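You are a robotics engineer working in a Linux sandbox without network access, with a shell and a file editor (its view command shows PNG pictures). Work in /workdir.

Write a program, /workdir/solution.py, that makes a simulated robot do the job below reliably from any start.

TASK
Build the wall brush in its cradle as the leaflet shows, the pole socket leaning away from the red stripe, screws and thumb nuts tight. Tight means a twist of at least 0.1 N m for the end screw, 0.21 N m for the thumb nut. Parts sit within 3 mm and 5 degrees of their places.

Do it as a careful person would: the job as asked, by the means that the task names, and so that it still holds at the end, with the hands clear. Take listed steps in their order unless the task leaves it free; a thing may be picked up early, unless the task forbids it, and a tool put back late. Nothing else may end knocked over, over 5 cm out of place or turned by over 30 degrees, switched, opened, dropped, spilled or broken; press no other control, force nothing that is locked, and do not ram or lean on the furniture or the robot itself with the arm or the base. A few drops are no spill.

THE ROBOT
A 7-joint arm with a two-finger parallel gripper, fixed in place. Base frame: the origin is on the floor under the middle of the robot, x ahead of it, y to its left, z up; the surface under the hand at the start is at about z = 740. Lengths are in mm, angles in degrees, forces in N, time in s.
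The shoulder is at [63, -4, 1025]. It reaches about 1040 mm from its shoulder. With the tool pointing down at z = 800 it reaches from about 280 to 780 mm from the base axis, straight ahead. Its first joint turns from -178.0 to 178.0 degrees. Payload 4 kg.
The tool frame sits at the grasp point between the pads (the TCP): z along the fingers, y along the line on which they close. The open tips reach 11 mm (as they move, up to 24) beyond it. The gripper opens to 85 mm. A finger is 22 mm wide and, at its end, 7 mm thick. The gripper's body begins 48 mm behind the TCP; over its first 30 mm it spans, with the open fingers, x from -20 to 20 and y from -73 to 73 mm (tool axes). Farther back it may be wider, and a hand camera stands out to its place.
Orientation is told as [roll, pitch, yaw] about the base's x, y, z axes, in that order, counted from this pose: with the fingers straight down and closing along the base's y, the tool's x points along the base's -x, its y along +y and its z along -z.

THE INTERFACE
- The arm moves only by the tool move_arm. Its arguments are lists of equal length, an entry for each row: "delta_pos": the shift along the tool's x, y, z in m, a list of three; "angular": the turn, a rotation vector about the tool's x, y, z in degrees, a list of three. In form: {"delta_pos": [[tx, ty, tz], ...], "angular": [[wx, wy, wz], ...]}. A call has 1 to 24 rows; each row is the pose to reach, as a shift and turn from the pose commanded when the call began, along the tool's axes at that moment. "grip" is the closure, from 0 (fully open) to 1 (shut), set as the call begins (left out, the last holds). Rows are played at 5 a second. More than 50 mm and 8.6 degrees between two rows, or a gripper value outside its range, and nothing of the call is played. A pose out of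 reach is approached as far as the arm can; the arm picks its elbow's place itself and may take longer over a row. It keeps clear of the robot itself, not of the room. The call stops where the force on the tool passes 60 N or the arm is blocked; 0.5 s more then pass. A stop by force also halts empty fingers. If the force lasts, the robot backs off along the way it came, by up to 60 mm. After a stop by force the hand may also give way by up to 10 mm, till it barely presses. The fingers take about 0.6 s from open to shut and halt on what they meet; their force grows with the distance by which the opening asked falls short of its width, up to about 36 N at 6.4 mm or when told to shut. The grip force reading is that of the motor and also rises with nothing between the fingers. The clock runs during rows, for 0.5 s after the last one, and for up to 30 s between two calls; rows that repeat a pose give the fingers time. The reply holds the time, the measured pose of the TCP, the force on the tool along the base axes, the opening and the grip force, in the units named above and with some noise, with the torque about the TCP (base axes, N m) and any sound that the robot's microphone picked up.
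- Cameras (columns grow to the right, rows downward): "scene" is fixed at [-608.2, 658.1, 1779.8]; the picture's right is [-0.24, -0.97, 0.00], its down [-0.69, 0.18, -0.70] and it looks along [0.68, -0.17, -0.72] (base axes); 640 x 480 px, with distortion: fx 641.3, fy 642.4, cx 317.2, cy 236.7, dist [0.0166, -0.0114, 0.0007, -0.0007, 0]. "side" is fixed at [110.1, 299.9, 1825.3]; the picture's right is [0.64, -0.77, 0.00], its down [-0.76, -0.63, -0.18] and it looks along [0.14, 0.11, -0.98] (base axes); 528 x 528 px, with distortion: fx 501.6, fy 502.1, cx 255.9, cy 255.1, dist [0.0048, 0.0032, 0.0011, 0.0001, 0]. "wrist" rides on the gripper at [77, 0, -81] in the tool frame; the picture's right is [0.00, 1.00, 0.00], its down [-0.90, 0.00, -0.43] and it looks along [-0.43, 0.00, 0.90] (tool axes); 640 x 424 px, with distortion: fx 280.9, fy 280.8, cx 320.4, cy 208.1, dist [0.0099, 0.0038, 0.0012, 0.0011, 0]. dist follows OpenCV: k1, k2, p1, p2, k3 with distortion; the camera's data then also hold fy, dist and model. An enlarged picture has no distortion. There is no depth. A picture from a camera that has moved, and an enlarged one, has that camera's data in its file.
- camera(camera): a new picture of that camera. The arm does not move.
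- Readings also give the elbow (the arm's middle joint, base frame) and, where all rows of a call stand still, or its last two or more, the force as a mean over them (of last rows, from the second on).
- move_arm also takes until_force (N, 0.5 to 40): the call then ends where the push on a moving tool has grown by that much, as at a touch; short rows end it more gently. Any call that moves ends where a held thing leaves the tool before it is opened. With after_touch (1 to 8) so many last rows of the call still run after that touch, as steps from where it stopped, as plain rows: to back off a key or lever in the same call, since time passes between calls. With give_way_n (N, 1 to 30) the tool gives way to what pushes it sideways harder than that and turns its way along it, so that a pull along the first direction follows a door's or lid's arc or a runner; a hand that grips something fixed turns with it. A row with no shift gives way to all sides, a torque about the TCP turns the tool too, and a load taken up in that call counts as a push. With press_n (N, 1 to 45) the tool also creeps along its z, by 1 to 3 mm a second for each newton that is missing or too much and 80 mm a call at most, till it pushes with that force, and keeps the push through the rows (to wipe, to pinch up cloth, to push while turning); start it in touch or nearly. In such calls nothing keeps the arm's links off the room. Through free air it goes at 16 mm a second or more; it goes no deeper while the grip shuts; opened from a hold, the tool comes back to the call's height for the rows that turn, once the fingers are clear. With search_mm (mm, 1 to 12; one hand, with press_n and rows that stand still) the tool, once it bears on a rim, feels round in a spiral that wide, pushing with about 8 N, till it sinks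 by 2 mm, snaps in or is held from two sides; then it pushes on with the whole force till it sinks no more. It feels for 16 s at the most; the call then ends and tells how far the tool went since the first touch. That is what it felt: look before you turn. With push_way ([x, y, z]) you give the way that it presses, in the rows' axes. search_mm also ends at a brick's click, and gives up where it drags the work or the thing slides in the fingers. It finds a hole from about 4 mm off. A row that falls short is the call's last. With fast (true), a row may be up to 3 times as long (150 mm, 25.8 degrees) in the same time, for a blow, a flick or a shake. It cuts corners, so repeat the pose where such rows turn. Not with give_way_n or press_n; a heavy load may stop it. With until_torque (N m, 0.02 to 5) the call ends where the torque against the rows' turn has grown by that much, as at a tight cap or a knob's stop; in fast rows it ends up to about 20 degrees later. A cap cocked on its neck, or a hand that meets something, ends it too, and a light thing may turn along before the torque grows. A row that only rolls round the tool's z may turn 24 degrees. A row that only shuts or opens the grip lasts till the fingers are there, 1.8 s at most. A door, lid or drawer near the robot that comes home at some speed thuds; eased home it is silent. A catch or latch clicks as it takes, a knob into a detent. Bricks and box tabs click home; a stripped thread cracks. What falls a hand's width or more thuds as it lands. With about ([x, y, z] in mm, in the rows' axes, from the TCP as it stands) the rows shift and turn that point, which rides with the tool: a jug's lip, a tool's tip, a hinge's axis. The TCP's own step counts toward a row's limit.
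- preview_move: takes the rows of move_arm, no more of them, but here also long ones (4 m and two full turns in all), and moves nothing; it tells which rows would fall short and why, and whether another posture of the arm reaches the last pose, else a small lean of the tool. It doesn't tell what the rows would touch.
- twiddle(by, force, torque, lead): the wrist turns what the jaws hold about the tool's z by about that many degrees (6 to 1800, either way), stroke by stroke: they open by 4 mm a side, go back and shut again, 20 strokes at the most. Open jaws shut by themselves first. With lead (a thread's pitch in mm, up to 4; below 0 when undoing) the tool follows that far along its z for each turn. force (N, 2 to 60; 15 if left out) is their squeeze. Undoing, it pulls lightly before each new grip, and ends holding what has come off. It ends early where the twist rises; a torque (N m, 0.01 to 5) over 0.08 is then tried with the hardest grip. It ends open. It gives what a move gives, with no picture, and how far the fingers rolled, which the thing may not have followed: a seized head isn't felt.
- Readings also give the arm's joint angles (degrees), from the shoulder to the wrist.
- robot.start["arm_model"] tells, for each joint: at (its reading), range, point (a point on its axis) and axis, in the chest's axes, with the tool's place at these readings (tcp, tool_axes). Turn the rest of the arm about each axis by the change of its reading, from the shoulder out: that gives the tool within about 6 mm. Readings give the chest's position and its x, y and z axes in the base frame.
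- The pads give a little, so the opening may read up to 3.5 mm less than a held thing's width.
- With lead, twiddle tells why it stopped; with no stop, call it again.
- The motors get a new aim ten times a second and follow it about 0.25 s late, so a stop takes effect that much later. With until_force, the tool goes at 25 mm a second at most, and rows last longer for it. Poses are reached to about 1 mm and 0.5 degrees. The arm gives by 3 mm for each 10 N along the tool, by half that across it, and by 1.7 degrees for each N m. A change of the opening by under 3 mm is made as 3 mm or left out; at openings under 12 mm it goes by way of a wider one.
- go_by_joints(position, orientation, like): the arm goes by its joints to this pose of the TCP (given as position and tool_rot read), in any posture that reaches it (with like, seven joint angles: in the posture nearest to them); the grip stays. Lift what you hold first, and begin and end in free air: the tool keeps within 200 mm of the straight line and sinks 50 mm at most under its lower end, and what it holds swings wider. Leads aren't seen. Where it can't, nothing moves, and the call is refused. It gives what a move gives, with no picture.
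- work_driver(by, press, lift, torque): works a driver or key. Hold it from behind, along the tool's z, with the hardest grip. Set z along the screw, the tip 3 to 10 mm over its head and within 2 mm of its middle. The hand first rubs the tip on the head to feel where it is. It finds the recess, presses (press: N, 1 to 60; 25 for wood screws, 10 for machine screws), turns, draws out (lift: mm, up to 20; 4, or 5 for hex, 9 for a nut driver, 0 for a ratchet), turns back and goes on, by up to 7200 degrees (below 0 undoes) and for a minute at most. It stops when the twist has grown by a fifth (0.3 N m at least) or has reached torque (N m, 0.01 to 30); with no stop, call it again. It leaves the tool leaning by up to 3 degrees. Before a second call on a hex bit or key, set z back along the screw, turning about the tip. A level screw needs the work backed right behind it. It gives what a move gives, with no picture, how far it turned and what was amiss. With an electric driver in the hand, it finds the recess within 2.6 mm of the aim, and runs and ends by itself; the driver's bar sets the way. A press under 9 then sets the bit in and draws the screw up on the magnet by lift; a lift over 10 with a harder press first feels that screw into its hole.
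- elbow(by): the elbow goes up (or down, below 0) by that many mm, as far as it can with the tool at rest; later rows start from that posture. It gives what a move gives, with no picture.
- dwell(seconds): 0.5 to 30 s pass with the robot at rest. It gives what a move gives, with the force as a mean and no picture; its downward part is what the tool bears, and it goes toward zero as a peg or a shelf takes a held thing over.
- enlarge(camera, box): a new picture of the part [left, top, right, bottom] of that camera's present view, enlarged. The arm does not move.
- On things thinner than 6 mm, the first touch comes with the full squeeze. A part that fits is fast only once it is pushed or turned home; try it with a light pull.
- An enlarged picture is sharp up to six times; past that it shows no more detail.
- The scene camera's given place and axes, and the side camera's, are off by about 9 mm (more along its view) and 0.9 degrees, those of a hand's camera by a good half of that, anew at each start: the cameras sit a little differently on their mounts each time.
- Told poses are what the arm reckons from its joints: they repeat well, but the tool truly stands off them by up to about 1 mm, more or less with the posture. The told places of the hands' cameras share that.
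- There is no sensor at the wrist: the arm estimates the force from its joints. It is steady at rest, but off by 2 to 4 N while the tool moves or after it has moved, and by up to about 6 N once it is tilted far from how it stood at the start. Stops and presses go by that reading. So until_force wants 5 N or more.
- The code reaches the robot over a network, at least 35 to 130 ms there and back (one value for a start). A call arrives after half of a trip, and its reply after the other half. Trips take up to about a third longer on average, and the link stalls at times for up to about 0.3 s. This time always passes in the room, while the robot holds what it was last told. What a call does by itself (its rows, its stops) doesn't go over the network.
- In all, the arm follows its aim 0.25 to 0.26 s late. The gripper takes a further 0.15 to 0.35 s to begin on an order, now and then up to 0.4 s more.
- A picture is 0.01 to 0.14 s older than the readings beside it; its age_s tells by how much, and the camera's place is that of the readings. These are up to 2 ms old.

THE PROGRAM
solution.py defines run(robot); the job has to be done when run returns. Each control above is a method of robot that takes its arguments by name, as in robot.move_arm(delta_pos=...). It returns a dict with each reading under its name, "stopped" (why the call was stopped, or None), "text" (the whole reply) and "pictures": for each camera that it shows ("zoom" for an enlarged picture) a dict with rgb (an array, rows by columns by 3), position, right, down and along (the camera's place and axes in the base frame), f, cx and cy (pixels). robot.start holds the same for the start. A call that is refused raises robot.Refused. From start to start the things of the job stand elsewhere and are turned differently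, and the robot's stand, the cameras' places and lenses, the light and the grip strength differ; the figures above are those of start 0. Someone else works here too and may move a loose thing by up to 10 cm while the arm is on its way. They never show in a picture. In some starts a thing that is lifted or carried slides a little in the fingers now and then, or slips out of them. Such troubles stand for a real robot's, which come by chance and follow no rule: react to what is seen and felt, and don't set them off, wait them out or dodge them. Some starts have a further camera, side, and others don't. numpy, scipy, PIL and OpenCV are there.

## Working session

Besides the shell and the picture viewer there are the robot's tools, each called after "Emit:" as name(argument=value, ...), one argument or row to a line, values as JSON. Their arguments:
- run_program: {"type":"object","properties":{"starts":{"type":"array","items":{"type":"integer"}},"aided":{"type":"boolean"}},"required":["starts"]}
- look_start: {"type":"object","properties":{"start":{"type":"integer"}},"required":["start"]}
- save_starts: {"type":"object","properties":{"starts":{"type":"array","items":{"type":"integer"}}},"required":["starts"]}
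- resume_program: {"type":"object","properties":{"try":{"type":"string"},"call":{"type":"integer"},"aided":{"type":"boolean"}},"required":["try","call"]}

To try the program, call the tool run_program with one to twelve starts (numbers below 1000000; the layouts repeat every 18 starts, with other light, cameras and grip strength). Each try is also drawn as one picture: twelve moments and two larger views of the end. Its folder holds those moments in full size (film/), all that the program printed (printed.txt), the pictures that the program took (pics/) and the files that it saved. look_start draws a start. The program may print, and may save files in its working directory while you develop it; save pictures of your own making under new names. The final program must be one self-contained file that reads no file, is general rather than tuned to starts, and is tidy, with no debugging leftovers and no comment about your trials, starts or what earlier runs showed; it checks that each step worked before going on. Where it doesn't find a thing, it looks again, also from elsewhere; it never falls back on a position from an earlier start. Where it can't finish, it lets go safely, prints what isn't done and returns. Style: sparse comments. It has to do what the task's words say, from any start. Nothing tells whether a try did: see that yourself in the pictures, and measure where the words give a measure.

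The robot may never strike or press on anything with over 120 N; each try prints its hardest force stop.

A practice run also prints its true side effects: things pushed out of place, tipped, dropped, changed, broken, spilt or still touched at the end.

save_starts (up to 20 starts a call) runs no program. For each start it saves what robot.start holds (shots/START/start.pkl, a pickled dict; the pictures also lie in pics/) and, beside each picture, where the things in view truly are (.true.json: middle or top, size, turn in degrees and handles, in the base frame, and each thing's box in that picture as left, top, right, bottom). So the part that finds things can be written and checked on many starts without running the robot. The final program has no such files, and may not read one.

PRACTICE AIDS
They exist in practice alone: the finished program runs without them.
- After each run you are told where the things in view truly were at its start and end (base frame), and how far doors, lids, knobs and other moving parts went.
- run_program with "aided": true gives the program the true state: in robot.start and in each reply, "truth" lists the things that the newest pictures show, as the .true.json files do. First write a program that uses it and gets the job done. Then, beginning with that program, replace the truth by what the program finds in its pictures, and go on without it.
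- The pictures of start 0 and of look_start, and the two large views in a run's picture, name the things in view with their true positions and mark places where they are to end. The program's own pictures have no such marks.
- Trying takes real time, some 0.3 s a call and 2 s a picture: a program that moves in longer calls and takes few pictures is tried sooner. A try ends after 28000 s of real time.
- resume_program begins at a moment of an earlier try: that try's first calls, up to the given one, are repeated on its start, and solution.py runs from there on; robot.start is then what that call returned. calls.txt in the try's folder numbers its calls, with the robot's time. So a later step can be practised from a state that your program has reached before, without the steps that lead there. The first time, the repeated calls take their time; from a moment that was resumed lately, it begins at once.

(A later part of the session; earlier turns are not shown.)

```bash
cd /workdir; cat dev/p1_geo.py dev/p2_arm.py
```

```text
"""Builds the wall brush in its cradle, guided by the wrist camera. Lengths in mm, angles in degrees."""
import collections
import contextlib
import functools
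import itertools

import cv2
import numpy as np
from scipy import ndimage
from scipy.spatial.transform import Rotation

UP = np.array([0.0, 0.0, 1.0])
TOOL_DOWN = np.diag([-1.0, 1.0, -1.0, 1.0])


class Trouble(Exception):
    """A step did not work out."""


# ---------------------------------------------------------------- geometry

def shift(x=0.0, y=0.0, z=0.0):
    T = np.eye(4)
    T[:3, 3] = x, y, z
    return T


def turn(x=0.0, y=0.0, z=0.0):
    """The turn given by a rotation vector."""
    T = np.eye(4)
    T[:3, :3] = cv2.Rodrigues(np.radians(np.array([x, y, z], float)))[0]
    return T


def twist(v):
    return shift(*v[:3]) @ turn(*v[3:6])


def untwist(T):
    return np.r_[T[:3, 3], Rotation.from_matrix(T[:3, :3]).as_rotvec(degrees=True)]


def inv(T):
    out = np.eye(4)
    out[:3, :3] = T[:3, :3].T
    out[:3, 3] = -T[:3, :3].T @ T[:3, 3]
    return out


def apply(T, points):
    return np.asarray(points, float) @ T[:3, :3].T + T[:3, 3]


def norm(v):
    return np.linalg.norm(v, axis=-1)


def unit(v):
    v = np.asarray(v, float)
    return v / np.maximum(norm(v), 1e-9)[..., None]


def wrap(angle, period=360.0):
    return (angle + period / 2) % period - period / 2


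def bearing(v):
    return np.degrees(np.arctan2(v[..., 1], v[..., 0]))


def heading(T):
    return float(bearing(T[:3, 0]))


def slope(T):
    return float(np.degrees(np.arccos(np.clip(T[2, 2], -1, 1))))


def gap(A, B):
    """Distance and angle between two poses."""
    v = untwist(inv(A) @ B)
    return norm(v[:3]), norm(v[3:])


def tool_pose(position, yaw, lean=(0.0, 0.0)):
    """Fingers down at this yaw, then swung so that they point along the level vector lean by its length."""
    return shift(*position) @ turn(lean[1], -lean[0], 0) @ turn(z=yaw) @ TOOL_DOWN


def yaw_and_lean(T):
    z = T[:3, 2]
    lean = unit(z[:2]) * np.degrees(np.arccos(np.clip(-z[2], -1, 1)))
    return heading(turn(-lean[1], lean[0], 0) @ T @ TOOL_DOWN), lean


def polar(radius, angle):
    return radius * np.array([np.cos(np.radians(angle)), np.sin(np.radians(angle))])


def box(x, y, z):
    """A box as (pose, half sizes); each argument is a (low, high) pair or a half size."""
    ends = np.array([(-a, a) if np.isscalar(a) else sorted(a) for a in (x, y, z)], float)
    return shift(*ends.mean(1)), (ends[:, 1] - ends[:, 0]) / 2


def bar(a, b, half_x, half_y):
    """A box from a to b, both given as (y, z)."""
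    (y, z), (dy, dz) = np.add(a, b) / 2, np.subtract(b, a)
    return (shift(0, y, z) @ turn(x=-np.degrees(np.arctan2(dy, dz))),
            np.array([half_x, half_y, np.hypot(dy, dz) / 2]))


def placed(T, boxes):
    return [(T @ pose, half) for pose, half in boxes]


def corners(boxes, grow=0.0):
    signs = np.array(list(itertools.product((-1, 1), repeat=3)))
    return [apply(pose, signs * (half + grow)) for pose, half in boxes]


def hull(points):
    return cv2.convexHull(points[:, :2].astype(np.float32))[:, 0]


def skin(boxes, spacing):
    """Points that cover the faces of the boxes."""
    out = []
    for pose, half in boxes:
        axes = [np.linspace(-h, h, int(np.ceil(2 * h / spacing)) + 1) for h in half]
        grid = np.stack(np.meshgrid(*axes), -1).reshape(-1, 3)
        out.append(apply(pose, grid[(np.abs(grid) >= half - 1e-6).any(1)]))
    return np.concatenate(out)


def distance(points, boxes):
    """Signed distance from each point to the nearest box."""
    best = np.full(points.shape[:-1], 1e3, np.float32)
    points = points.astype(np.float32)
    for pose, half in boxes:
        back = inv(pose).astype(np.float32)
        d = np.abs(points @ back[:3, :3].T + back[:3, 3]) - half.astype(np.float32)
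        outside = np.maximum(d, 0)
        deepest = np.maximum(np.maximum(d[..., 0], d[..., 1]), d[..., 2])
        best = np.minimum(best, np.sqrt(np.einsum('...i,...i', outside, outside)) + np.minimum(deepest, 0))
    return best


def inset(outline, points):
    """How far the points lie inside a convex outline."""
    sides = unit(np.roll(outline, -1, 0) - outline)
    inward = sides[:, ::-1] * [-1, 1]
    return (points[..., :2] @ inward.T - (outline * inward).sum(1)).min(-1)


def hidden(eye, points, boxes, margin=0.0):
    """Which points lie behind a box as seen from the eye."""
    out = np.zeros(len(points), bool)
    for pose, half in boxes:
        back = inv(pose)
        start = apply(back, eye)
        ray = apply(back, points) - start
        ray[np.abs(ray) < 1e-9] = 1e-9
        a, b = (-half - margin - start) / ray, (half + margin - start) / ray
        enter, leave = np.minimum(a, b).max(1), np.maximum(a, b).min(1)
        out |= (enter < leave) & (enter > 0) & (enter < 1)
    return out


# ---------------------------------------------------------------- the hand

def fingertip(opening):
    """How far the tips reach beyond the TCP."""
    return float(np.sqrt(57.5 ** 2 - (opening / 2 - 5.7) ** 2) - 33.3)


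def finger_boxes(opening):
    tip, out = fingertip(opening), []
    knuckle = np.array([62, -63 - 24 * opening / 85])
    for side in (1, -1):
        y, mirror = side * opening / 2, np.array([side, 1])
        out += [box(11, (y, y + side * 7.5), (tip - 16, tip)),
                box(11, (y, y + side * 13), (tip - 38, tip - 16)),
                box(14, (y, y + side * 27), (tip - 56, tip - 38)),
                bar((y + side * 24, tip - 46), knuckle * mirror, 14, 9),
                bar((y + side * 8, tip - 44), (side * 13, -77), 20, 7)]
    return out


PALM = [box(20, 45, (-100, -52)), box(36, 40, (-142, -72))]
HAND_BODY = PALM + [box(44, 44, (-355, -142)), box((35, 90), 48, (-172, -132)), box((-60, -35), 24, (-150, -95)),
                    box((62, 108), 17, (-116, -72)), box((35, 75), 10, (-135, -95))]
BODY_POINTS = skin(HAND_BODY, 23)


@functools.lru_cache(None)
def finger_points(opening):
    fingers = finger_boxes(opening)
    return np.r_[skin(fingers[::5], 5.6), skin(fingers, 14)]


# ---------------------------------------------------------------- the arm

class Arm:
    """Reads the robot, tells what it can reach and plays paths."""

    def __init__(self, robot):
        self.robot = robot
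        self.read(robot.start)
        model = robot.start['arm_model']
        points = np.array(model['point']) + robot.start['chest position']
        self.shoulder = np.r_[points[0, :2], points[1, 2]]
        self.upper, self.fore = norm(points[3] - points[1]), norm(points[5] - points[3])
        self.hand = norm(np.array(model['tcp']) - model['point'][5])
        self.asked, self.load = self.opening, None

    def read(self, reply):
        self.reply = reply
        if reply.get('position') is not None:
            self.pose = shift(*reply['position'])
            self.pose[:3, :3] = Rotation.from_euler('xyz', reply['tool_rot'], degrees=True).as_matrix()
            self.pose = self.pose @ TOOL_DOWN
            self.opening = reply['gripper_width']
            self.force = np.array(reply['contact_force'])
            self.joints = np.array(reply['joint angles'])
            self.elbow = np.array(reply['elbow'])
        return reply

    def call(self, control, **arguments):
        try:
            reply = self.read(getattr(self.robot, control)(**arguments))
        except self.robot.Refused as refusal:
            raise Trouble(f'{control} was refused: {refusal}')
        if self.load is not None and self.opening < self.load - 3.5:
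            self.load = None
            raise Trouble('it slipped from the fingers')
        return reply

    def posture(self, poses):
        """Joint angles and elbow places for these poses, with the elbow at its highest."""
        poses = np.asarray(poses).reshape(-1, 4, 4)
        z, y = poses[:, :3, 2], poses[:, :3, 1]
        d = poses[:, :3, 3] - self.hand * z - self.shoulder
        a, b, length = self.upper, self.fore, norm(d)
        bend = np.arccos(np.clip((length ** 2 - a * a - b * b) / (2 * a * b), -1, 1))
        pitch = np.arccos(d[:, 2] / length) - np.arctan2(b * np.sin(bend), a + b * np.cos(bend))
        out = unit(d * [1, 1, 0])
        across = np.cross(UP, out)
        elbow = self.shoulder + a * (out * np.sin(pitch)[:, None] + UP * np.cos(pitch)[:, None])
        fore = out * np.sin(pitch + bend)[:, None] + UP * np.cos(pitch + bend)[:, None]
        hinge = unit(np.cross(fore, z))

        def between(u, v, axis):
            return np.arctan2((np.cross(u, v) * axis).sum(1), (u * v).sum(1))

        angles = [np.radians(bearing(d)), pitch, 0 * pitch, bend, between(across, hinge, -fore),
                  between(fore, z, hinge), between(hinge, -y, -z)]
        return np.degrees(np.stack(angles, 1)), elbow

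    def slack(self, poses):
        """Degrees that each pose leaves to the nearest joint limit or singularity."""
        q = self.posture(poses)[0]
        return np.min([q[:, 3] - 12, 2 * (144 - q[:, 3]), 160 - np.abs(q[:, 4]), 113 - q[:, 5],
                       q[:, 5] - 3 - np.minimum(np.abs(q[:, 4]) / 4, 13), 166 - np.abs(q[:, 6])], 0)

    def within_reach(self, pose):
        """The pose, drawn in or pushed out as far as the arm's length asks."""
        d = pose[:3, 3] - self.hand * pose[:3, 2] - self.shoulder
        spans = [self.upper ** 2 + self.fore ** 2 + 2 * self.upper * self.fore * np.cos(np.radians(bend))
                 for bend in (143, 12.5)]
        near, far = np.sqrt(np.maximum(np.array(spans) - d[2] ** 2, 1))
        radius = norm(d[:2])
        return shift(*(unit(d[:2]) * (np.clip(radius, near, far) - radius))) @ pose

    def raise_elbow(self):
        drop = self.posture(self.pose)[1][0, 2] - self.elbow[2]
        if drop > 6:
            self.call('elbow', by=float(drop + 5))

    def play(self, poses, rest=1, **options):
        """One row for each pose; returns why the arm stopped, or None."""
        poses = list(poses) + [poses[-1]] * rest
        while poses:
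            count = min(len(poses), 24)
            rows = np.array([untwist(inv(self.pose) @ pose) for pose in poses[:count]])
            far = np.flatnonzero(norm(rows[:, 3:]) > 100)
            count = far[0] if len(far) else count
            reply = self.call('move_arm', delta_pos=(rows[:count, :3] / 1000).tolist(),
                              angular=rows[:count, 3:].tolist(), **options)
            if reply['stopped']:
                return reply['stopped']
            if poses[count:] and np.greater(gap(self.pose, poses[count - 1]), (12, 2)).any():
                return 'a row fell short'
            poses = poses[count:]
        return None

    def line(self, goal, step=25.0, spin=6.0, **options):
        v = untwist(inv(self.pose) @ goal)
        count = int(np.ceil(max(norm(v[:3]) / step, norm(v[3:]) / spin, 1)))
        return self.play([self.pose @ twist(v * (i + 1) / count) for i in range(count)], **options)

    def settle(self, goal, within=0.5, point=(0, 0, 0)):
        """Brings this point of the tool to its place; very short moves are not followed, so each starts from above."""
        if max(gap(self.pose, goal)) > 7:
            self.line(shift(z=4) @ goal, step=15)
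        aim = goal
        for count in range(10):
            if self.play([shift(z=4) @ aim, aim]):
                raise Trouble('the hand met something')
            off, askew = apply(goal, point) - apply(self.pose, point), untwist(inv(self.pose) @ goal)[3:]
            if norm(off[:2]) < within * max(count / 4, 1) and norm(askew) < 0.7:
                return
            aim = shift(*0.7 * off) @ self.pose @ shift(*point) @ turn(*0.6 * askew) @ shift(*np.negative(point))

    def grip(self, opening):
        self.asked, self.load = opening, None
        self.play([self.pose], rest=4, grip=float(np.clip(1 - opening / 85, 0, 1)))

    def roll(self, by, step, about, **options):
        """Turns the hand about its z through this point of the tool; returns why it stopped, or None."""
        angles = np.linspace(0, by, int(np.ceil(abs(by) / step)) + 1)[1:]
        return self.call('move_arm', delta_pos=[[0, 0, 0] for _ in angles], about=about.tolist(),
                         angular=[[0, 0, float(angle)] for angle in angles], **options)['stopped']

    def sweep(self, start, goal, laps=0):
        """Poses from start to goal, a row apart, turning the long way round if laps is not 0."""
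        (yaw0, lean0), (yaw1, lean1) = yaw_and_lean(start), yaw_and_lean(goal)
        spin, way = wrap(yaw1 - yaw0) + 360 * laps, goal[:3, 3] - start[:3, 3]
        count = int(np.ceil(max(norm(way) / 28, np.hypot(spin, norm(lean1 - lean0)) / 6, 1)))
        return [self.within_reach(tool_pose(start[:3, 3] + t * way, yaw0 + t * spin, lean0 + t * (lean1 - lean0)))
                for t in np.arange(1, count) / count] + [goal]

    def link(self, start, goal):
        """A sweep that the joints can follow, or None."""
        for laps in (0, 1, -1):
            path = self.sweep(start, goal, laps)
            q = self.posture([start] + path)[0]
            if self.slack(path).min() > min(-1, self.slack(start)[0] - 1) and np.abs(np.diff(q, axis=0)).max() < 40:
                return path
        return None

    def clearance(self, poses, points, boxes):
        """For each pose, the least distance of the points (tool frame) and the forearm from the boxes."""
        poses = np.asarray(poses).reshape(-1, 4, 4)
        wrist, elbow = poses[:, :3, 3] - self.hand * poses[:, :3, 2], self.posture(poses)[1]
        forearm = wrist[:, None] + np.linspace(0, 1, 7)[:, None] * (elbow - wrist)[:, None]
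        cloud = points @ poses[:, :3, :3].transpose(0, 2, 1) + poses[:, None, :3, 3]
        low, high = cloud.min((0, 1)), cloud.max((0, 1))
        near = [(pose, half) for pose, half in boxes
                if (np.abs(pose[:3, 3] - (low + high) / 2) - np.abs(pose[:3, :3]) @ half < (high - low) / 2 + 45).all()]
        return np.minimum(np.minimum(distance(cloud, near).min(1), distance(forearm, boxes).min(1) - 55), 45)

    def route(self, goal, points, boxes):
        """A free path to the goal: up, over and down, as low as it can be."""
        start = self.pose
        ends = self.clearance([start, goal], points, boxes)

        def free(path, margin):
            steps = np.array([start] + path)
            run = np.cumsum(norm(np.diff(steps[:, :3, 3], axis=0))
                            + 100 * norm(np.diff(steps[:, :3, :2], axis=0).reshape(-1, 6)))
            need = np.minimum(np.minimum(ends[0] - 2 + 0.2 * run, ends[1] - 2 + 0.2 * (run[-1] - run)), margin)
            return (self.clearance(path, points, boxes) >= need).all()

        def raised(pose, height):
            return self.within_reach(shift(z=max(height - pose[2, 3], 0)) @ pose)

        def candidates():
            yield 22, [goal]
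            base = max(start[2, 3], goal[2, 3])
            for margin, extra in itertools.product((22, 10), (0, 30, 60, 100, 150, 210, 280)):
                yield margin, [raised(start, base + extra), raised(goal, base + extra), goal]
            random = np.random.default_rng(0)
            for margin in np.linspace(22, 4, 300):
                height = base + random.uniform(0, 280)
                middle = (start[:3, 3] + goal[:3, 3]) / 2 + random.normal(0, 110, 3)
                via = tool_pose([*middle[:2], height], random.uniform(0, 360), random.normal(0, 14, 2))
                yield margin, [raised(start, random.uniform(start[2, 3], height)), self.within_reach(via),
                               raised(goal, random.uniform(goal[2, 3], height)), goal]

        for margin, stops in candidates():
            path = []
            for stop in stops:
                last = path[-1] if path else start
                leg = [] if path and max(gap(last, stop)) < 0.01 else self.link(last, stop)
                if leg is None:
                    break
                path += leg
            else:
                if free(path, margin):
                    return path
        raise Trouble('no free way was found')

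    def travel(self, goal, points, boxes):
        for _ in range(4):
            path = self.route(goal, points, boxes)
            while path:
                stopped = self.play(path[:14], rest=0 if path[14:] else 1)
                if stopped and 'force' in stopped:
                    raise Trouble('the hand met something on its way')
                self.raise_elbow()
                if stopped or gap(self.pose, path[:14][-1])[0] > 12:
                    break
                path = path[14:]
            if max(gap(self.pose, goal)) < 3:
                return
            self.mend_posture()
        raise Trouble('the arm did not get to its goal')

    def mend_posture(self):
        """Brings the joints back to the elbow-up posture that all plans assume."""
        wanted = self.posture(self.pose)[0][0]
        wanted[6] = np.clip(wanted[6], -172, 172)
        if np.abs(wanted - self.joints).max() > 45:
            angles = Rotation.from_matrix((self.pose @ TOOL_DOWN)[:3, :3]).as_euler('xyz', degrees=True)
            self.call('go_by_joints', position=self.pose[:3, 3].tolist(), orientation=angles.tolist(),
                      like=wanted.tolist())
```

```bash
cd /workdir; cat dev/p3_eye.py dev/p4_parts.py
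```

```text
# ---------------------------------------------------------------- pictures

def camera_pose(picture):
    T = shift(*picture['position'])
    u, _, v = np.linalg.svd(np.array([picture['right'], picture['down'], picture['along']]).T)
    T[:3, :3] = u @ v
    return T


class Eye:
    """The wrist camera: its told mount, the error of that mount, and how it renders the table's colour."""

    def __init__(self, arm):
        self.arm = arm
        self.whole = arm.robot.start['pictures']['wrist']
        self.told_mount = inv(arm.pose) @ camera_pose(self.whole)
        self.error = np.eye(4)
        self.balance = np.ones(3, np.float32)

    @property
    def mount(self):
        return self.told_mount @ self.error

    def pixels(self, points, tool):
        """Where points fall in the whole picture, and how deep they lie."""
        p = apply(inv(tool @ self.mount), points)
        depth = np.maximum(p[:, 2:], 1)
        return p[:, :2] / depth * self.whole['f'] + [self.whole['cx'], self.whole['cy']], depth[:, 0]

    def balance_on(self, views):
        """Scales the colours so that the table, the commonest brown, reads (130, 100, 70)."""
        rgb = np.concatenate([view.rgb[view.unveiled()][::7] for view in views])
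        r, g, b = rgb.T
        brown = (r > 1.08 * g) & (r < 1.7 * g) & (r > 1.42 * b) & (g < 2 * b) & (g > 30)
        if brown.sum() < 500:
            raise Trouble('the table was not seen')
        self.balance = (np.array([130, 100, 70]) / np.median(rgb[brown], 0)).astype(np.float32)

    def look(self, points=None):
        """A picture, enlarged on these points."""
        size = np.array(self.whole['rgb'].shape[1::-1], float)
        middle, half = size / 2, size / 2
        if points is not None:
            seen = np.clip(self.pixels(points, self.arm.pose)[0], 0, size)
            low, high = seen.min(0), seen.max(0)
            half = size / 2 * np.clip(((high - low) / size).max(), 1 / 6, 1)
            middle = np.clip((low + high) / 2, half, size - half)
        edges = [int(round(v)) for v in np.r_[middle - half, middle + half]]
        reply = self.arm.call('enlarge', camera='wrist', box=edges)
        return View(self, reply['pictures']['zoom'], self.arm.opening)


class View:
    def __init__(self, eye, picture, opening):
        self.eye, self.opening = eye, opening
        self.rgb = picture['rgb'].astype(np.float32)
        self.f, self.centre = picture['f'], np.array([picture['cx'], picture['cy']])
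        self.tool = camera_pose(picture) @ inv(eye.told_mount)

    @property
    def camera(self):
        return self.tool @ self.eye.mount

    def colours(self):
        return self.rgb * self.eye.balance

    def open(self):
        return self.unveiled().astype(np.float32)

    def project(self, points):
        p = apply(inv(self.camera), points)
        return p[..., :2] / np.maximum(p[..., 2:], 1) * self.f + self.centre

    def cast(self, pixels, height):
        """The points at this height that the pixels show."""
        camera = self.camera
        rays = np.c_[(np.asarray(pixels, float) - self.centre) / self.f, np.ones(len(pixels))] @ camera[:3, :3].T
        return camera[:3, 3] + rays * ((height - camera[2, 3]) / np.minimum(rays[:, 2], -0.02))[:, None]

    def inside(self, pixels, border=0.0):
        return ((pixels >= border) & (pixels <= np.array(self.rgb.shape[1::-1]) - 1 - border)).all(-1)

    def hand(self):
        return placed(self.tool, finger_boxes(self.opening) + PALM)

    def unveiled(self):
        """The pixels that the hand does not cover."""
        mask = np.ones(self.rgb.shape[:2], np.uint8)
        for solid in corners(self.hand(), 2):
            if (apply(inv(self.camera), solid)[:, 2] > 1).any():
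                cv2.fillConvexPoly(mask, hull(np.clip(self.project(solid), -2e4, 2e4)).astype(np.int32), 0)
        return mask > 0


def sample(image, pixels):
    maps = pixels.reshape(-1, pixels.shape[-2], 2).astype(np.float32)
    out = cv2.remap(image, maps[..., 0], maps[..., 1], cv2.INTER_LINEAR, borderMode=cv2.BORDER_REPLICATE)
    return out.reshape(pixels.shape[:-1] + image.shape[2:])


# ---------------------------------------------------------------- the parts

def tinted(rgb, tint):
    """Which colours are of this tint; the table counts as (130, 100, 70)."""
    r, g, b = np.moveaxis(rgb + 1.0, -1, 0)
    grey = (b > 0.69 * r) & (b < 1.15 * r)
    brown = (b > 0.38 * r) & (b < 0.66 * r) & (r < 1.7 * g)
    return {'red': lambda: (r > 2.1 * g) & (r > 45),
            'blue': lambda: (b > 1.25 * r) & (b > 35),
            'yellow': lambda: (b < 0.53 * g) & (g > 55) & (r < 1.8 * g),
            'white': lambda: grey & (g > 118),
            'dark': lambda: grey & (g < 115),
            'wood': lambda: brown & (g > 122),
            'table': lambda: brown & (g < 135),
            'steel': lambda: np.clip(((g + b) / (r + 7) - 1.25) / 0.35, 0, 1)}[tint]()


def rectangle(length, width, x=0.0, y=0.0):
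    return np.array([[1, 1], [-1, 1], [-1, -1], [1, -1]]) * [length / 2, width / 2] + [x, y]


def circle(diameter, x=0.0, y=0.0):
    return polar(diameter / 2, np.arange(0, 360, 15)).T + [x, y]


def lathe(*profile):
    """The corners of a round body, given by pairs of z and diameter."""
    return np.array([[*point, z] for z, diameter in profile for point in circle(diameter)])


def edge_points(polygon, z, side):
    """Points along the polygon, each followed by the direction that leads off the face."""
    rows = []
    for a, b in zip(polygon, np.roll(polygon, -1, 0)):
        length, along = norm(b - a), unit(b - a)
        steps = [length / 2] if length < 8 else np.linspace(2.5, length - 2.5, int(min(length / 1.8, 45)))
        rows += [[*(a + along * step), z, side * along[1], -side * along[0], 0] for step in steps]
    return np.array(rows)


class Shape:
    """A kind of part: the boxes that it fills, and its tinted top face or else the solids that make its outline."""

    def __init__(self, name, tint, top, outline, holes=(), boxes=None, period=180, veils=(), solids=()):
        self.name, self.kind, self.rest, self.fallen = name, self, np.eye(4), []
        self.tint, self.top, self.patches, self.holes, self.period = tint, top, [outline], list(holes), period
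        low, high = outline.min(0), outline.max(0)
        self.boxes = boxes or [box((low[0], high[0]), (low[1], high[1]), (0, top))]
        self.veils, self.solids = list(veils), solids
        self.radius = norm(outline).max()
        self.edges = np.concatenate([edge_points(outline, top, 1)] + [edge_points(hole, top, -1) for hole in holes])


class Fallen(Shape):
    """A part tipped over about x. Pinched across x at its spot, it is set down in the state that comes next."""

    def __init__(self, kind, rest, solids, spot, width, following=None, veils=()):
        cloud = apply(rest, np.concatenate(solids))
        low, high = cloud.min(0), cloud.max(0)
        rest = shift(*-(low + high)[:2] / 2, -low[2]) @ rest
        solids = [apply(rest, solid) for solid in solids]
        super().__init__(f'fallen {kind.name}', kind.tint, 0.65 * (high - low)[2], hull(np.concatenate(solids)), (),
                         placed(rest, kind.boxes), 360, placed(rest, veils), solids)
        self.kind, self.rest, self.patches = kind, rest, [hull(solid) for solid in solids]
        self.spot, self.width, self.following = apply(rest, spot), width, following or kind
        self.righted = self.following.rest @ inv(rest)
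        kind.fallen.append(self)


SCREW_HOLES, STUDS, WINDOWS = (-136, 136), (-54, 54), (-96, -48, 0, 48, 96)
LEDGE = 40.0
TUBE = shift(z=6) @ turn(x=-25)
TUBE_BOX = placed(TUBE, [box(15, 15, (0, 92))])
STUD_BOXES = [box((x - 4, x + 4), 4, (15, 35)) for x in STUDS]
POST_BOXES = [box((x * 125, x * 159), 34, (0, 49)) for x in (-1, 1)]
BLOCK_BOXES = [box(23, 18, (38, 48)), box(20, 15, (26, 38)), box(18, 13, (0, 26))]
HANDLE_BOX = [box(16, 14, (84, 190))]
BLADE = np.array([[x * half, y, z] for z, half in ((0, 0.9), (6, 3), (9, 3)) for x in (-1, 1) for y in (-0.45, 0.45)])
SCREW_AXIS = shift(-13, 0, 2.3) @ turn(y=82)  # the lying screw's tip, with z toward its head

CRADLE = Shape('cradle', 'red', 8.4, rectangle(170, 18, y=-34), period=360, veils=POST_BOXES,
               boxes=[box(165, 45, (0, 8))] + POST_BOXES)
FRAME = Shape('frame', 'blue', 12, rectangle(300, 50),
              [rectangle(41, 31, x) for x in WINDOWS] + [circle(6, x) for x in SCREW_HOLES])
BACK = Shape('back', 'blue', 15, rectangle(300, 50), [circle(6.8, x) for x in SCREW_HOLES], veils=STUD_BOXES,
             boxes=[box(150, 25, (0, 15))] + STUD_BOXES)
WHITE = Shape('white block', 'white', 48, rectangle(45.7, 35.7), boxes=BLOCK_BOXES)
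BLACK = Shape('black block', 'dark', 48, rectangle(44.6, 34.7), boxes=BLOCK_BOXES)
YELLOW = Shape('yellow block', 'yellow', 48, rectangle(45.7, 35.7), boxes=BLOCK_BOXES)
SOCKET = Shape('socket', 'white', 7, rectangle(140, 44), [circle(9.6, x) for x in STUDS], period=360,
               veils=TUBE_BOX + [box(19, 21, (6, 24))], boxes=[box(70, 22, (0, 7))] + TUBE_BOX)
SOCKET_SOLIDS = corners(SOCKET.boxes[:1]) + [apply(TUBE, lathe((8, d), (z, d))) for z, d in ((17, 36), (92, 30))]
NUT = Shape('thumb nut', 'dark', 17, circle(27.6), [circle(9)], period=0)
SCREW = Shape('screw', 'steel', 4.5,
              np.array([[8, 2.3], [-13, 2.3], [-13, -2.3], [8, -2.3], [8, -4.6], [12.5, -4.6], [12.5, 4.6], [8, 4.6]]),
              period=360, boxes=placed(SCREW_AXIS, [box(3, 3, (0, 21)), box(5.5, 5.5, (21, 26))]),
              solids=[apply(SCREW_AXIS, lathe((0, 3.6), (2, 5.9), (21, 5.9))),
                      apply(SCREW_AXIS, lathe((21, 10.8), (24.3, 10.8), (26, 8.6)))])
HEAD = Shape('screw head', 'steel', 0, circle(11), period=0, boxes=[box(5.5, 5.5, (-9, 0))],
             solids=[lathe((-5, 10.8), (-1.7, 10.8), (0, 8.6))])
HEAD.kind = SCREW
HOLE = Shape('screw hole', 'blue', 0, circle(11), period=0, solids=[lathe((0, 6.8))])
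DRIVER = Shape('screwdriver', 'red', 180, circle(28), period=0, boxes=HANDLE_BOX + [box(3, 3, (0, 84))],
               solids=[lathe((85, 16), (90.4, 24.8), (108.6, 22)),
                       lathe((108.6, 22), (134, 30.4), (175, 30.4), (190, 12))])
BIT = Shape('bit', 'steel', 0, circle(12), veils=[box(4, 4, (28, 90))],
            solids=[BLADE, BLADE[:, [1, 0, 2]], lathe((9, 6), (40, 6))])
TOOL_BLOCK = Shape('tool block', 'wood', 70, rectangle(105, 70), veils=placed(shift(z=6), HANDLE_BOX))
SCREW_BLOCK = Shape('screw block', 'wood', 18, rectangle(80, 36))
REST = Shape('frame rest', 'dark', 12,
             np.array([[85, 9], [-85, 9], [-85, 30], [-95, 30], [-95, -30], [-85, -30], [-85, -9],
                       [85, -9], [85, -30], [95, -30], [95, 30], [85, 30]], float),
             boxes=[box(85, 9, (0, 12)), box((85, 95), 30, (0, 12)), box((-95, -85), 30, (0, 12))])
LEAFLET = Shape('leaflet', 'white', 8, rectangle(420, 14, y=9), period=360,
                boxes=placed(turn(x=-30), [box(218, (-2, 10), (0, 310))]) + [box(218, (0, 195), (0, 6))])


def add_fallen_shapes():
    for block in (WHITE, BLACK, YELLOW):
        solids, cap, bristles = corners(BLOCK_BOXES, -0.25), (0, 0, 41), BLOCK_BOXES[2:]
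        on_side = Fallen(block, turn(x=81), solids, cap, 46, veils=bristles)
        Fallen(block, turn(x=81) @ turn(z=90), solids, cap, 36, veils=bristles)
        Fallen(block, turn(x=180), solids, (0, 0, 35), 46, on_side, bristles)
    solids = [lathe((5, 27.8), (17, 27.8)), lathe((0, 17.5), (5, 17.5))]
    on_rim = Fallen(NUT, turn(x=90), solids, (0, 0, 14), 28)
    collar_up = Fallen(NUT, turn(x=180), solids, (0, 0, 3.5), 28, on_rim)
    collar_up.solids, collar_up.period = (), 0
    collar_up.edges = np.r_[edge_points(circle(27.6), 12, 1), edge_points(circle(17.5), 17, 1)]
    for tilt in (-70, 116):
        Fallen(SOCKET, turn(x=tilt), SOCKET_SOLIDS, apply(TUBE, (0, 0, 45)), 30)
    Fallen(DRIVER, turn(x=88), DRIVER.solids, (0, 0, 142), 30)


add_fallen_shapes()
```

```bash
cd /workdir; cat dev/p5_fit.py dev/p6_chart.py
```

```text
# ---------------------------------------------------------------- finding and fitting

class Plan:
    """A top-down grid over a patch of the table, onto which pictures are laid."""

    def __init__(self, middle, half, cell):
        self.middle, self.cell = middle, cell
        self.xs, self.ys = [np.arange(-h, h + cell / 2, cell) for h in half]

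    def points(self, height):
        x, y = np.meshgrid(self.xs, self.ys)
        return apply(self.middle, np.stack([x, y, np.full_like(x, height)], -1))

    def paint(self, views, height, feature):
        """The mean of a feature over the views, steep looks counting most; 0 where nothing was seen."""
        points = self.points(height)
        total, weight = np.zeros((2,) + points.shape[:2], np.float32)
        for view in views:
            pixels, rays = view.project(points), view.camera[:3, 3] - points
            w = view.inside(pixels) * sample(view.open, pixels)
            w = w * np.clip(rays[..., 2] / norm(rays), 0, 1) ** 6
            total += w * sample(feature(view).astype(np.float32), pixels)
            weight += w
        return total / (weight + 0.01)

    def stencil(self, polygons, holes, yaw, radius):
        size = int((radius + 12) / self.cell)
        image = np.zeros((2 * size + 1,) * 2, np.uint8)
        for value, group in ((255, polygons), (0, holes)):
            for polygon in group:
                corners = polygon @ turn(z=yaw)[:2, :2].T / self.cell + size
                cv2.fillPoly(image, [np.round(corners * 16).astype(np.int32)], value, cv2.LINE_4, 4)
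        return image > 0

    def peaks(self, scores, yaws, apart, count):
        """The best places as (score, pose), at least this far apart."""
        best, which = np.max(scores, 0), np.argmax(scores, 0)
        out = []
        for _ in range(count):
            row, col = np.unravel_index(best.argmax(), best.shape)
            pose = self.middle @ shift(self.xs[col], self.ys[row]) @ turn(z=yaws[which[row, col]])
            out.append((float(best[row, col]), pose))
            best[np.hypot(*np.meshgrid(self.xs - self.xs[col], self.ys - self.ys[row])) < apart] = -9
        return out

    def match(self, shape, views, count=1, allowed=True, yaws=None, raised=0.0):
        """Places where the shape's top face, and not its surroundings, shows its tint."""
        image = self.paint(views, shape.top + raised, lambda view: tinted(view.colours, shape.tint))
        if yaws is None:
            yaws = np.arange(0, shape.period or 1, min(np.degrees(1.5 * self.cell / shape.radius), 12))
        scores = []
        for yaw in yaws:
            face = self.stencil(shape.patches, shape.holes, yaw, shape.radius)
            ring = ~face & (ndimage.distance_transform_edt(~face) * self.cell < 7)
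            kernel = (face / face.sum() - (2 if shape is SCREW else 1) * ring / ring.sum()).astype(np.float32)
            scores.append(cv2.filter2D(image, -1, kernel, borderType=cv2.BORDER_REPLICATE) * allowed)
        return [(score, shift(z=raised) @ pose) for score, pose in self.peaks(scores, yaws, 24, count)]


def profiles(view, pixels, normals, reach):
    """Colours on short lines across the edges, with the steps along these lines."""
    span = int(np.ceil(reach)) + 5
    steps = np.arange(-span, span + 1.0)
    line, along = pixels[:, None] + steps[:, None] * normals[:, None], normals[:, None, ::-1] * [1, -1]
    return steps, np.mean([sample(view.colours, line + k * along) for k in (-2, -1, 0, 1, 2)], 0)


def ridges(colours):
    """How fast the colour changes, where that peaks, and the peak's offset from the step."""
    change = norm(ndimage.gaussian_filter1d(colours, 0.9, axis=1, order=1, mode='nearest'))
    before, after = np.roll(change, 1, 1), np.roll(change, -1, 1)
    peak = (change >= before) & (change > after)
    peak[:, :4] = peak[:, -4:] = False
    return change, peak, np.clip(0.5 * (after - before) / np.maximum(2 * change - before - after, 1e-6), -0.5, 0.5)


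def scale_at(view, point):
    """Pixels to the millimetre."""
    return view.f / max(apply(inv(view.camera), point)[2], 30)


def rim(view, shape, pose):
    """Points on the rim of the top face (in the part's own frame), with their normals in the picture."""
    places, outward = apply(pose, shape.edges[:, :3]), shape.edges[:, 3:] @ pose[:3, :3].T
    pixels = view.project(places)
    normals = unit(view.project(places + 0.3 * np.cross(pose[:3, 2], outward)) - pixels)[:, ::-1] * [1, -1]
    return shape.edges[:, :3], normals * np.sign(((view.project(places + 0.3 * outward) - pixels) * normals).sum(1))[:, None]


def silhouette(view, shape, pose):
    """Points on the solids (in the part's own frame) that make their outline, with their normals in the picture."""
    outlines, points, normals = [], [], []
    for solid in shape.solids:
        pixels = view.project(apply(pose, solid)).astype(np.float32)
        order = cv2.convexHull(pixels, returnPoints=False)[:, 0]
        outlines.append(pixels[order])
        ring, sides = solid[np.r_[order, order[0]]], np.roll(outlines[-1], -1, 0) - outlines[-1]
        run = np.r_[0, np.cumsum(norm(sides))]
        steps = np.arange(0.1, run[-1], max(0.03 * shape.radius * scale_at(view, pose[:3, 3]), 1.5))
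        points.append(np.stack([np.interp(steps, run, column) for column in ring.T], 1))
        normals.append(unit(sides[np.searchsorted(run, steps) - 1])[:, ::-1] * [1, -1])
    points, normals = np.concatenate(points), np.concatenate(normals)
    pixels = view.project(apply(pose, points))
    outer = np.max([inset(outline, pixels) for outline in outlines], 0) < 0.5
    return points[outer], normals[outer]


def contour(view, shape, pose, veils=()):
    """Those points of the part's rim or outline that are in sight, with their normals in the picture."""
    points, normals = (silhouette if shape.solids else rim)(view, shape, pose)
    places, eye = apply(pose, points), view.camera[:3, 3]
    seen = view.inside(view.project(places), 6) & ~hidden(eye, places, veils, 0.5)
    seen &= ~hidden(eye, places, view.hand() + placed(pose, shape.veils), 0.4 if shape.solids else 1.2)
    return points[seen], normals[seen]


def trace(view, shape, pose, reach, veils):
    """Finds the contour near where the pose puts it: (points, their pixels, their normals, number sought)."""
    points, normals = contour(view, shape, pose, veils)
    if len(points) < 4:
        return points[:0], normals[:0], normals[:0], 0
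    places = apply(pose, points)
    pixels = view.project(places)
    steps, colours = profiles(view, pixels, normals, max(reach * scale_at(view, places.mean(0)), 2))
    change, peak, offset = ridges(colours)
    within, beyond = np.roll(colours, 3, 1), np.roll(colours, -3, 1)
    contrast = norm(within - beyond) / (norm(within) + 15)
    shade = 0.8 if shape.tint in ('white', 'wood') else 1
    good = peak & tinted(within / shade, shape.tint) & (contrast > 0.1)
    good &= ~tinted(beyond / shade, shape.tint) | ((norm(beyond) < 0.88 * norm(within)) & (not shape.solids))
    good &= ~tinted(beyond, 'blue') | (shape is not CRADLE)
    good &= change > 0.3 * (change * good).max(1, keepdims=True)
    found, first = good.any(1), good.argmax(1)
    pixels = pixels + (steps[first] + offset[np.arange(len(first)), first])[:, None] * normals
    return points[found], pixels[found], normals[found], len(points)


def misses(view, pose, traced):
    points, pixels, normal, _ = traced
    return ((view.project(apply(pose, points)) - pixels) * normal).sum(1)


def solve(residuals, x, spread, cut, trust):
    """Robust least squares; x is drawn toward 0 by its spread, and residuals beyond cut do not count."""
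    for _ in range(4):
        r = residuals(x)
        J = np.array([(residuals(x + 0.01 * e) - r) / 0.01 for e in np.eye(len(x))]).T
        w = trust * np.clip(1 - (r / cut) ** 2, 0, 1) ** 2
        x = x - np.linalg.solve(J.T @ (J * w[:, None]) + np.diag(spread ** -2.0), J.T @ (w * r) + x / spread ** 2)
    return x


STANDING = (30, 30, 0.05, 0.02, 0.02, 20)
LEANING = (30, 30, 8, 15, 5, 20)
TIPPED = (30, 30, 0.3, 1.5, 0.5, 20)


def fit(shape, pose, views, spread=STANDING, reaches=(5, 2.5, 1, 0.6), veils=(), held=False):
    """Refines a pose (in the tool's frame if held); returns it with the share of the rim that bears it out."""
    x, spread = np.zeros(6), np.r_[spread[:5], spread[5] if shape.period else 0.02]
    bases = [view.tool @ pose if held else pose for view in views]
    scales = np.array([scale_at(view, apply(base, [0, 0, shape.top])) for view, base in zip(views, bases)])
    share = 0.0
    for reach in reaches:
        traces = [trace(view, shape, base @ twist(x), reach, veils) for view, base in zip(views, bases)]
        counts = np.array([len(traced[0]) for traced in traces])
        if counts.sum() < 8:
            return pose, 0.0

        def residuals(v):
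            return np.concatenate([misses(view, base @ twist(v), traced) / scale
                                   for view, base, traced, scale in zip(views, bases, traces, scales)])

        x = solve(residuals, x, spread, np.repeat(np.maximum(1.3 * reach, 2 / scales), counts),
                  np.repeat(8 / (counts + 10) / (0.12 ** 2 + (0.3 / scales) ** 2), counts))
        close = np.abs(residuals(x)) < np.repeat(np.maximum(0.4, 0.9 / scales), counts)
        share = close.sum() / max(sum(traced[3] for traced in traces), 25)
    return pose @ twist(x), float(share)


def edge_field(view, blur):
    """How the colour changes at each pixel, as the xx, xy and yy of its structure tensor."""
    logs = cv2.GaussianBlur(np.log(view.colours + 20), None, blur)
    logs = (logs + 2 * (logs - logs.mean(2, keepdims=True))) * blur
    dy, dx = np.gradient(logs, axis=(0, 1))
    return np.stack([(dx * dx).mean(2), (dx * dy).mean(2), (dy * dy).mean(2)], -1)


def snug(shape, pose, view, spread, veils=()):
    """Moves a pose within its spread till the part's outline lies on edges; returns it with a mark from 0 to 1."""
    random, spread = np.random.default_rng(0), np.array(spread, float)
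    scale, best, mark = scale_at(view, pose[:3, 3]), np.zeros(6), 0.0
    size = norm(spread * np.r_[1, 1, 1, [np.radians(shape.radius)] * 3])
    for shrink in (1, 0.3, 0.1, 0.04):
        points, normals = contour(view, shape, pose @ twist(best), veils)
        if len(points) < 12:
            return pose, 0.0
        field = edge_field(view, max(0.05 * shrink * size * scale, 0.15 * scale, 1))
        tries = best + shrink * spread * np.r_[np.zeros((1, 6)), random.normal(0, 0.7, (3000, 6))]
        moved = points @ Rotation.from_rotvec(tries[:, 3:], degrees=True).as_matrix().transpose(0, 2, 1)
        xx, xy, yy = np.moveaxis(sample(field, view.project(apply(pose, moved + tries[:, None, :3]))), -1, 0)
        across = xx * normals[:, 0] ** 2 + 2 * xy * normals.prod(1) + yy * normals[:, 1] ** 2
        edge = np.sqrt(np.abs(across)) - np.sqrt(np.abs(xx + yy - across))
        marks = (edge / (np.abs(edge) + 0.03)).mean(1)
        winner = np.argmax(marks - 0.01 * ((tries / (spread + 1e-6)) ** 2).sum(1))
        best, mark = tries[winner], marks[winner]
    return pose @ twist(best), float(mark)


def calibrate(eye, views, cradle):
    """Finds the camera's mounting error and the cradle's pose from views of the stripe."""
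    spread, x = np.array([6, 6, 6, 1, 1, 1, 30, 30, 0.1, 0.02, 0.02, 10]), np.zeros(12)
    for reach in (14, 8, 4, 2, 1):
        eye.error = twist(x)
        traces = [trace(view, CRADLE, cradle @ twist(x[6:]), reach, ()) for view in views]
        counts = [len(traced[0]) for traced in traces]
        scales = [scale_at(view, cradle[:3, 3]) for view in views]
        ends = np.concatenate([np.abs(traced[0][:, 0]) > 84 for traced in traces])

        def residuals(v):
            eye.error = twist(v)
            return np.concatenate([misses(view, cradle @ twist(v[6:]), traced) / scale
                                   for view, traced, scale in zip(views, traces, scales)])

        x = solve(residuals, x, spread, 1.5 * reach, np.repeat([30 / (n + 20) for n in counts], counts) * (1 + 3 * ends))
    close = np.abs(residuals(x)) < 0.7
    return cradle @ twist(x[6:]), close.mean() if close[ends].sum() > 8 else 0.0


# ---------------------------------------------------------------- the chart of the table

TABLE_TOP, TALLEST = 740.0, 280.0
SURVEYS = [(560, -90), (620, 90), (500, -90)]
STOCK = {TOOL_BLOCK: 1, DRIVER: 1, BACK: 1, FRAME: 1, SOCKET: 1, YELLOW: 1, WHITE: 2, REST: 1, BLACK: 2,
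         SCREW_BLOCK: 1, NUT: 2, SCREW: 2}
DRIVER_HOLE = shift(z=6)


class Thing:
    def __init__(self, shape, pose, built=False):
        self.shape, self.pose, self.built = shape, pose, built

    @property
    def boxes(self):
        return placed(self.pose, self.shape.boxes)

    @property
    def place(self):
        return self.pose[:3, 3]


def boxes_of(things):
    return [item for thing in things for item in thing.boxes]


def find_cradle(plan, views):
    """The red stripe that has the cradle's plate beside it."""
    def plated(pose):
        return Plan(pose @ shift(y=8), (110, 25), 4).paint(
            views, 8, lambda view: tinted(view.colours, 'dark') | tinted(view.colours, 'blue')).mean()

    found = plan.match(CRADLE, views, 3)
    found += [(score, pose @ shift(y=-68) @ turn(z=180)) for score, pose in found]
    score, pose = max(found, key=lambda item: item[0] + plated(item[1]))
    if score < 0.25:
        raise Trouble('the cradle was not seen')
    return pose


def find_leaflet(cradle, views):
    plan = Plan(cradle @ shift(y=250), (420, 150), 4)
    allowed = (np.abs(plan.xs) < 200) & (np.abs(plan.ys) < 110)[:, None]
    return plan.match(LEAFLET, views, 1, allowed, np.arange(-35, 35, 1.5))[0][1]


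def find_table(cradle, views):
    """The outline of the table top."""
    plan = Plan(cradle, (750, 450), 5)
    brown = plan.paint(views, 0, lambda view: tinted(view.colours, 'table')) > 0.5
    labels = ndimage.label(ndimage.binary_closing(ndimage.binary_opening(brown), iterations=2))[0]
    largest = labels == np.bincount(labels[labels > 0], minlength=1).argmax()
    return hull(plan.points(0)[largest])


def steepest(views, point, count=3):
    seen = [view for view in views if view.inside(view.project(point), 8)
            and not hidden(view.camera[:3, 3], point[None], view.hand())[0]]
    return sorted(seen, key=lambda view: unit(point - view.camera[:3, 3])[2])[:count]


def socket_seen(pose, view):
    """The pixels that a socket at this pose accounts for, less those that speak against it."""
    mask = np.zeros(view.open.shape, np.uint8)
    for solid in SOCKET_SOLIDS:
        cv2.fillConvexPoly(mask, hull(np.clip(view.project(apply(pose, solid)), -2e4, 2e4)).astype(np.int32), 1)
    return ((tinted(view.colours, 'steel') - 0.6) * view.open * mask).sum()


def best_of(fits):
    return max(fits, key=lambda found: found[1])


def refine(shape, pose, views, veils=()):
    """The pose of a loose thing near this one, and a mark from 0 to 1 for how well it is seen there."""
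    views = steepest(views, apply(pose, [0, 0, shape.top]))
    if not views:
        return pose, 0.0
    if shape is SCREW:
        cell = max(0.8 / scale_at(views[0], pose[:3, 3]), 0.3)
        plan = Plan(pose, (27, 21), cell)
        allowed = np.hypot(plan.xs, plan.ys[:, None]) < 7
        score, pose = plan.match(SCREW, views, 1, allowed, np.r_[-24:25:4, 156:205:4])[0]
        if cell < 0.4:
            pose, mark = best_of(snug(SCREW, pose @ turn(z=angle), views[0], (5, 3, 0, 0, 0, 14)) for angle in (0, 180))
            return pose, min(2 * score, 1.6 * mark)
        return pose, score
    wide = (9, 7, 5, 2.5, 1, 0.6)
    if isinstance(shape, Fallen):
        return best_of(fit(shape, pose @ turn(z=angle), views, TIPPED, wide, veils)
                       for angle in range(0, shape.period or 1, 90))
    if shape is FRAME:
        return fit(shape, pose, views, LEANING, wide, veils)
    if shape is SOCKET:
        pose = max(pose, pose @ turn(z=180), key=lambda side: sum(socket_seen(side, view) for view in views))
    flat = fit(shape, pose, views, veils=veils)
    if shape is BACK and flat[1] < 0.5:
        return best_of([flat, fit(shape, pose, views, LEANING, wide, veils)])
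    return flat


def states(kind):
    """The ways in which this kind of part can rest on the table."""
    return kind.fallen if kind is DRIVER else [kind] + kind.fallen


def spot(shape, plan, views, others, table, count):
    """The likeliest places of this kind of thing, as (mark, pose), best first."""
    points = plan.points(3)
    in_the_way = [thing for thing in others if not (shape is FRAME and thing.shape in (CRADLE, REST))
                  and not (shape is REST and thing.shape is FRAME)]
    allowed = (inset(table, points) > -4) & (distance(points, boxes_of(in_the_way)) > min(shape.radius / 2, 9))
    found = []
    for score, pose in plan.match(shape, views, count, allowed, raised=10.0 * (shape is FRAME)):
        if score > 0.1:
            pose, share = refine(shape, pose, views, boxes_of(others))
            found.append(((score + share) / 2, pose))
    found.sort(key=lambda item: -item[0])
    return [item for i, item in enumerate(found) if all(gap(item[1], better[1])[0] > 12 for better in found[:i])]
```

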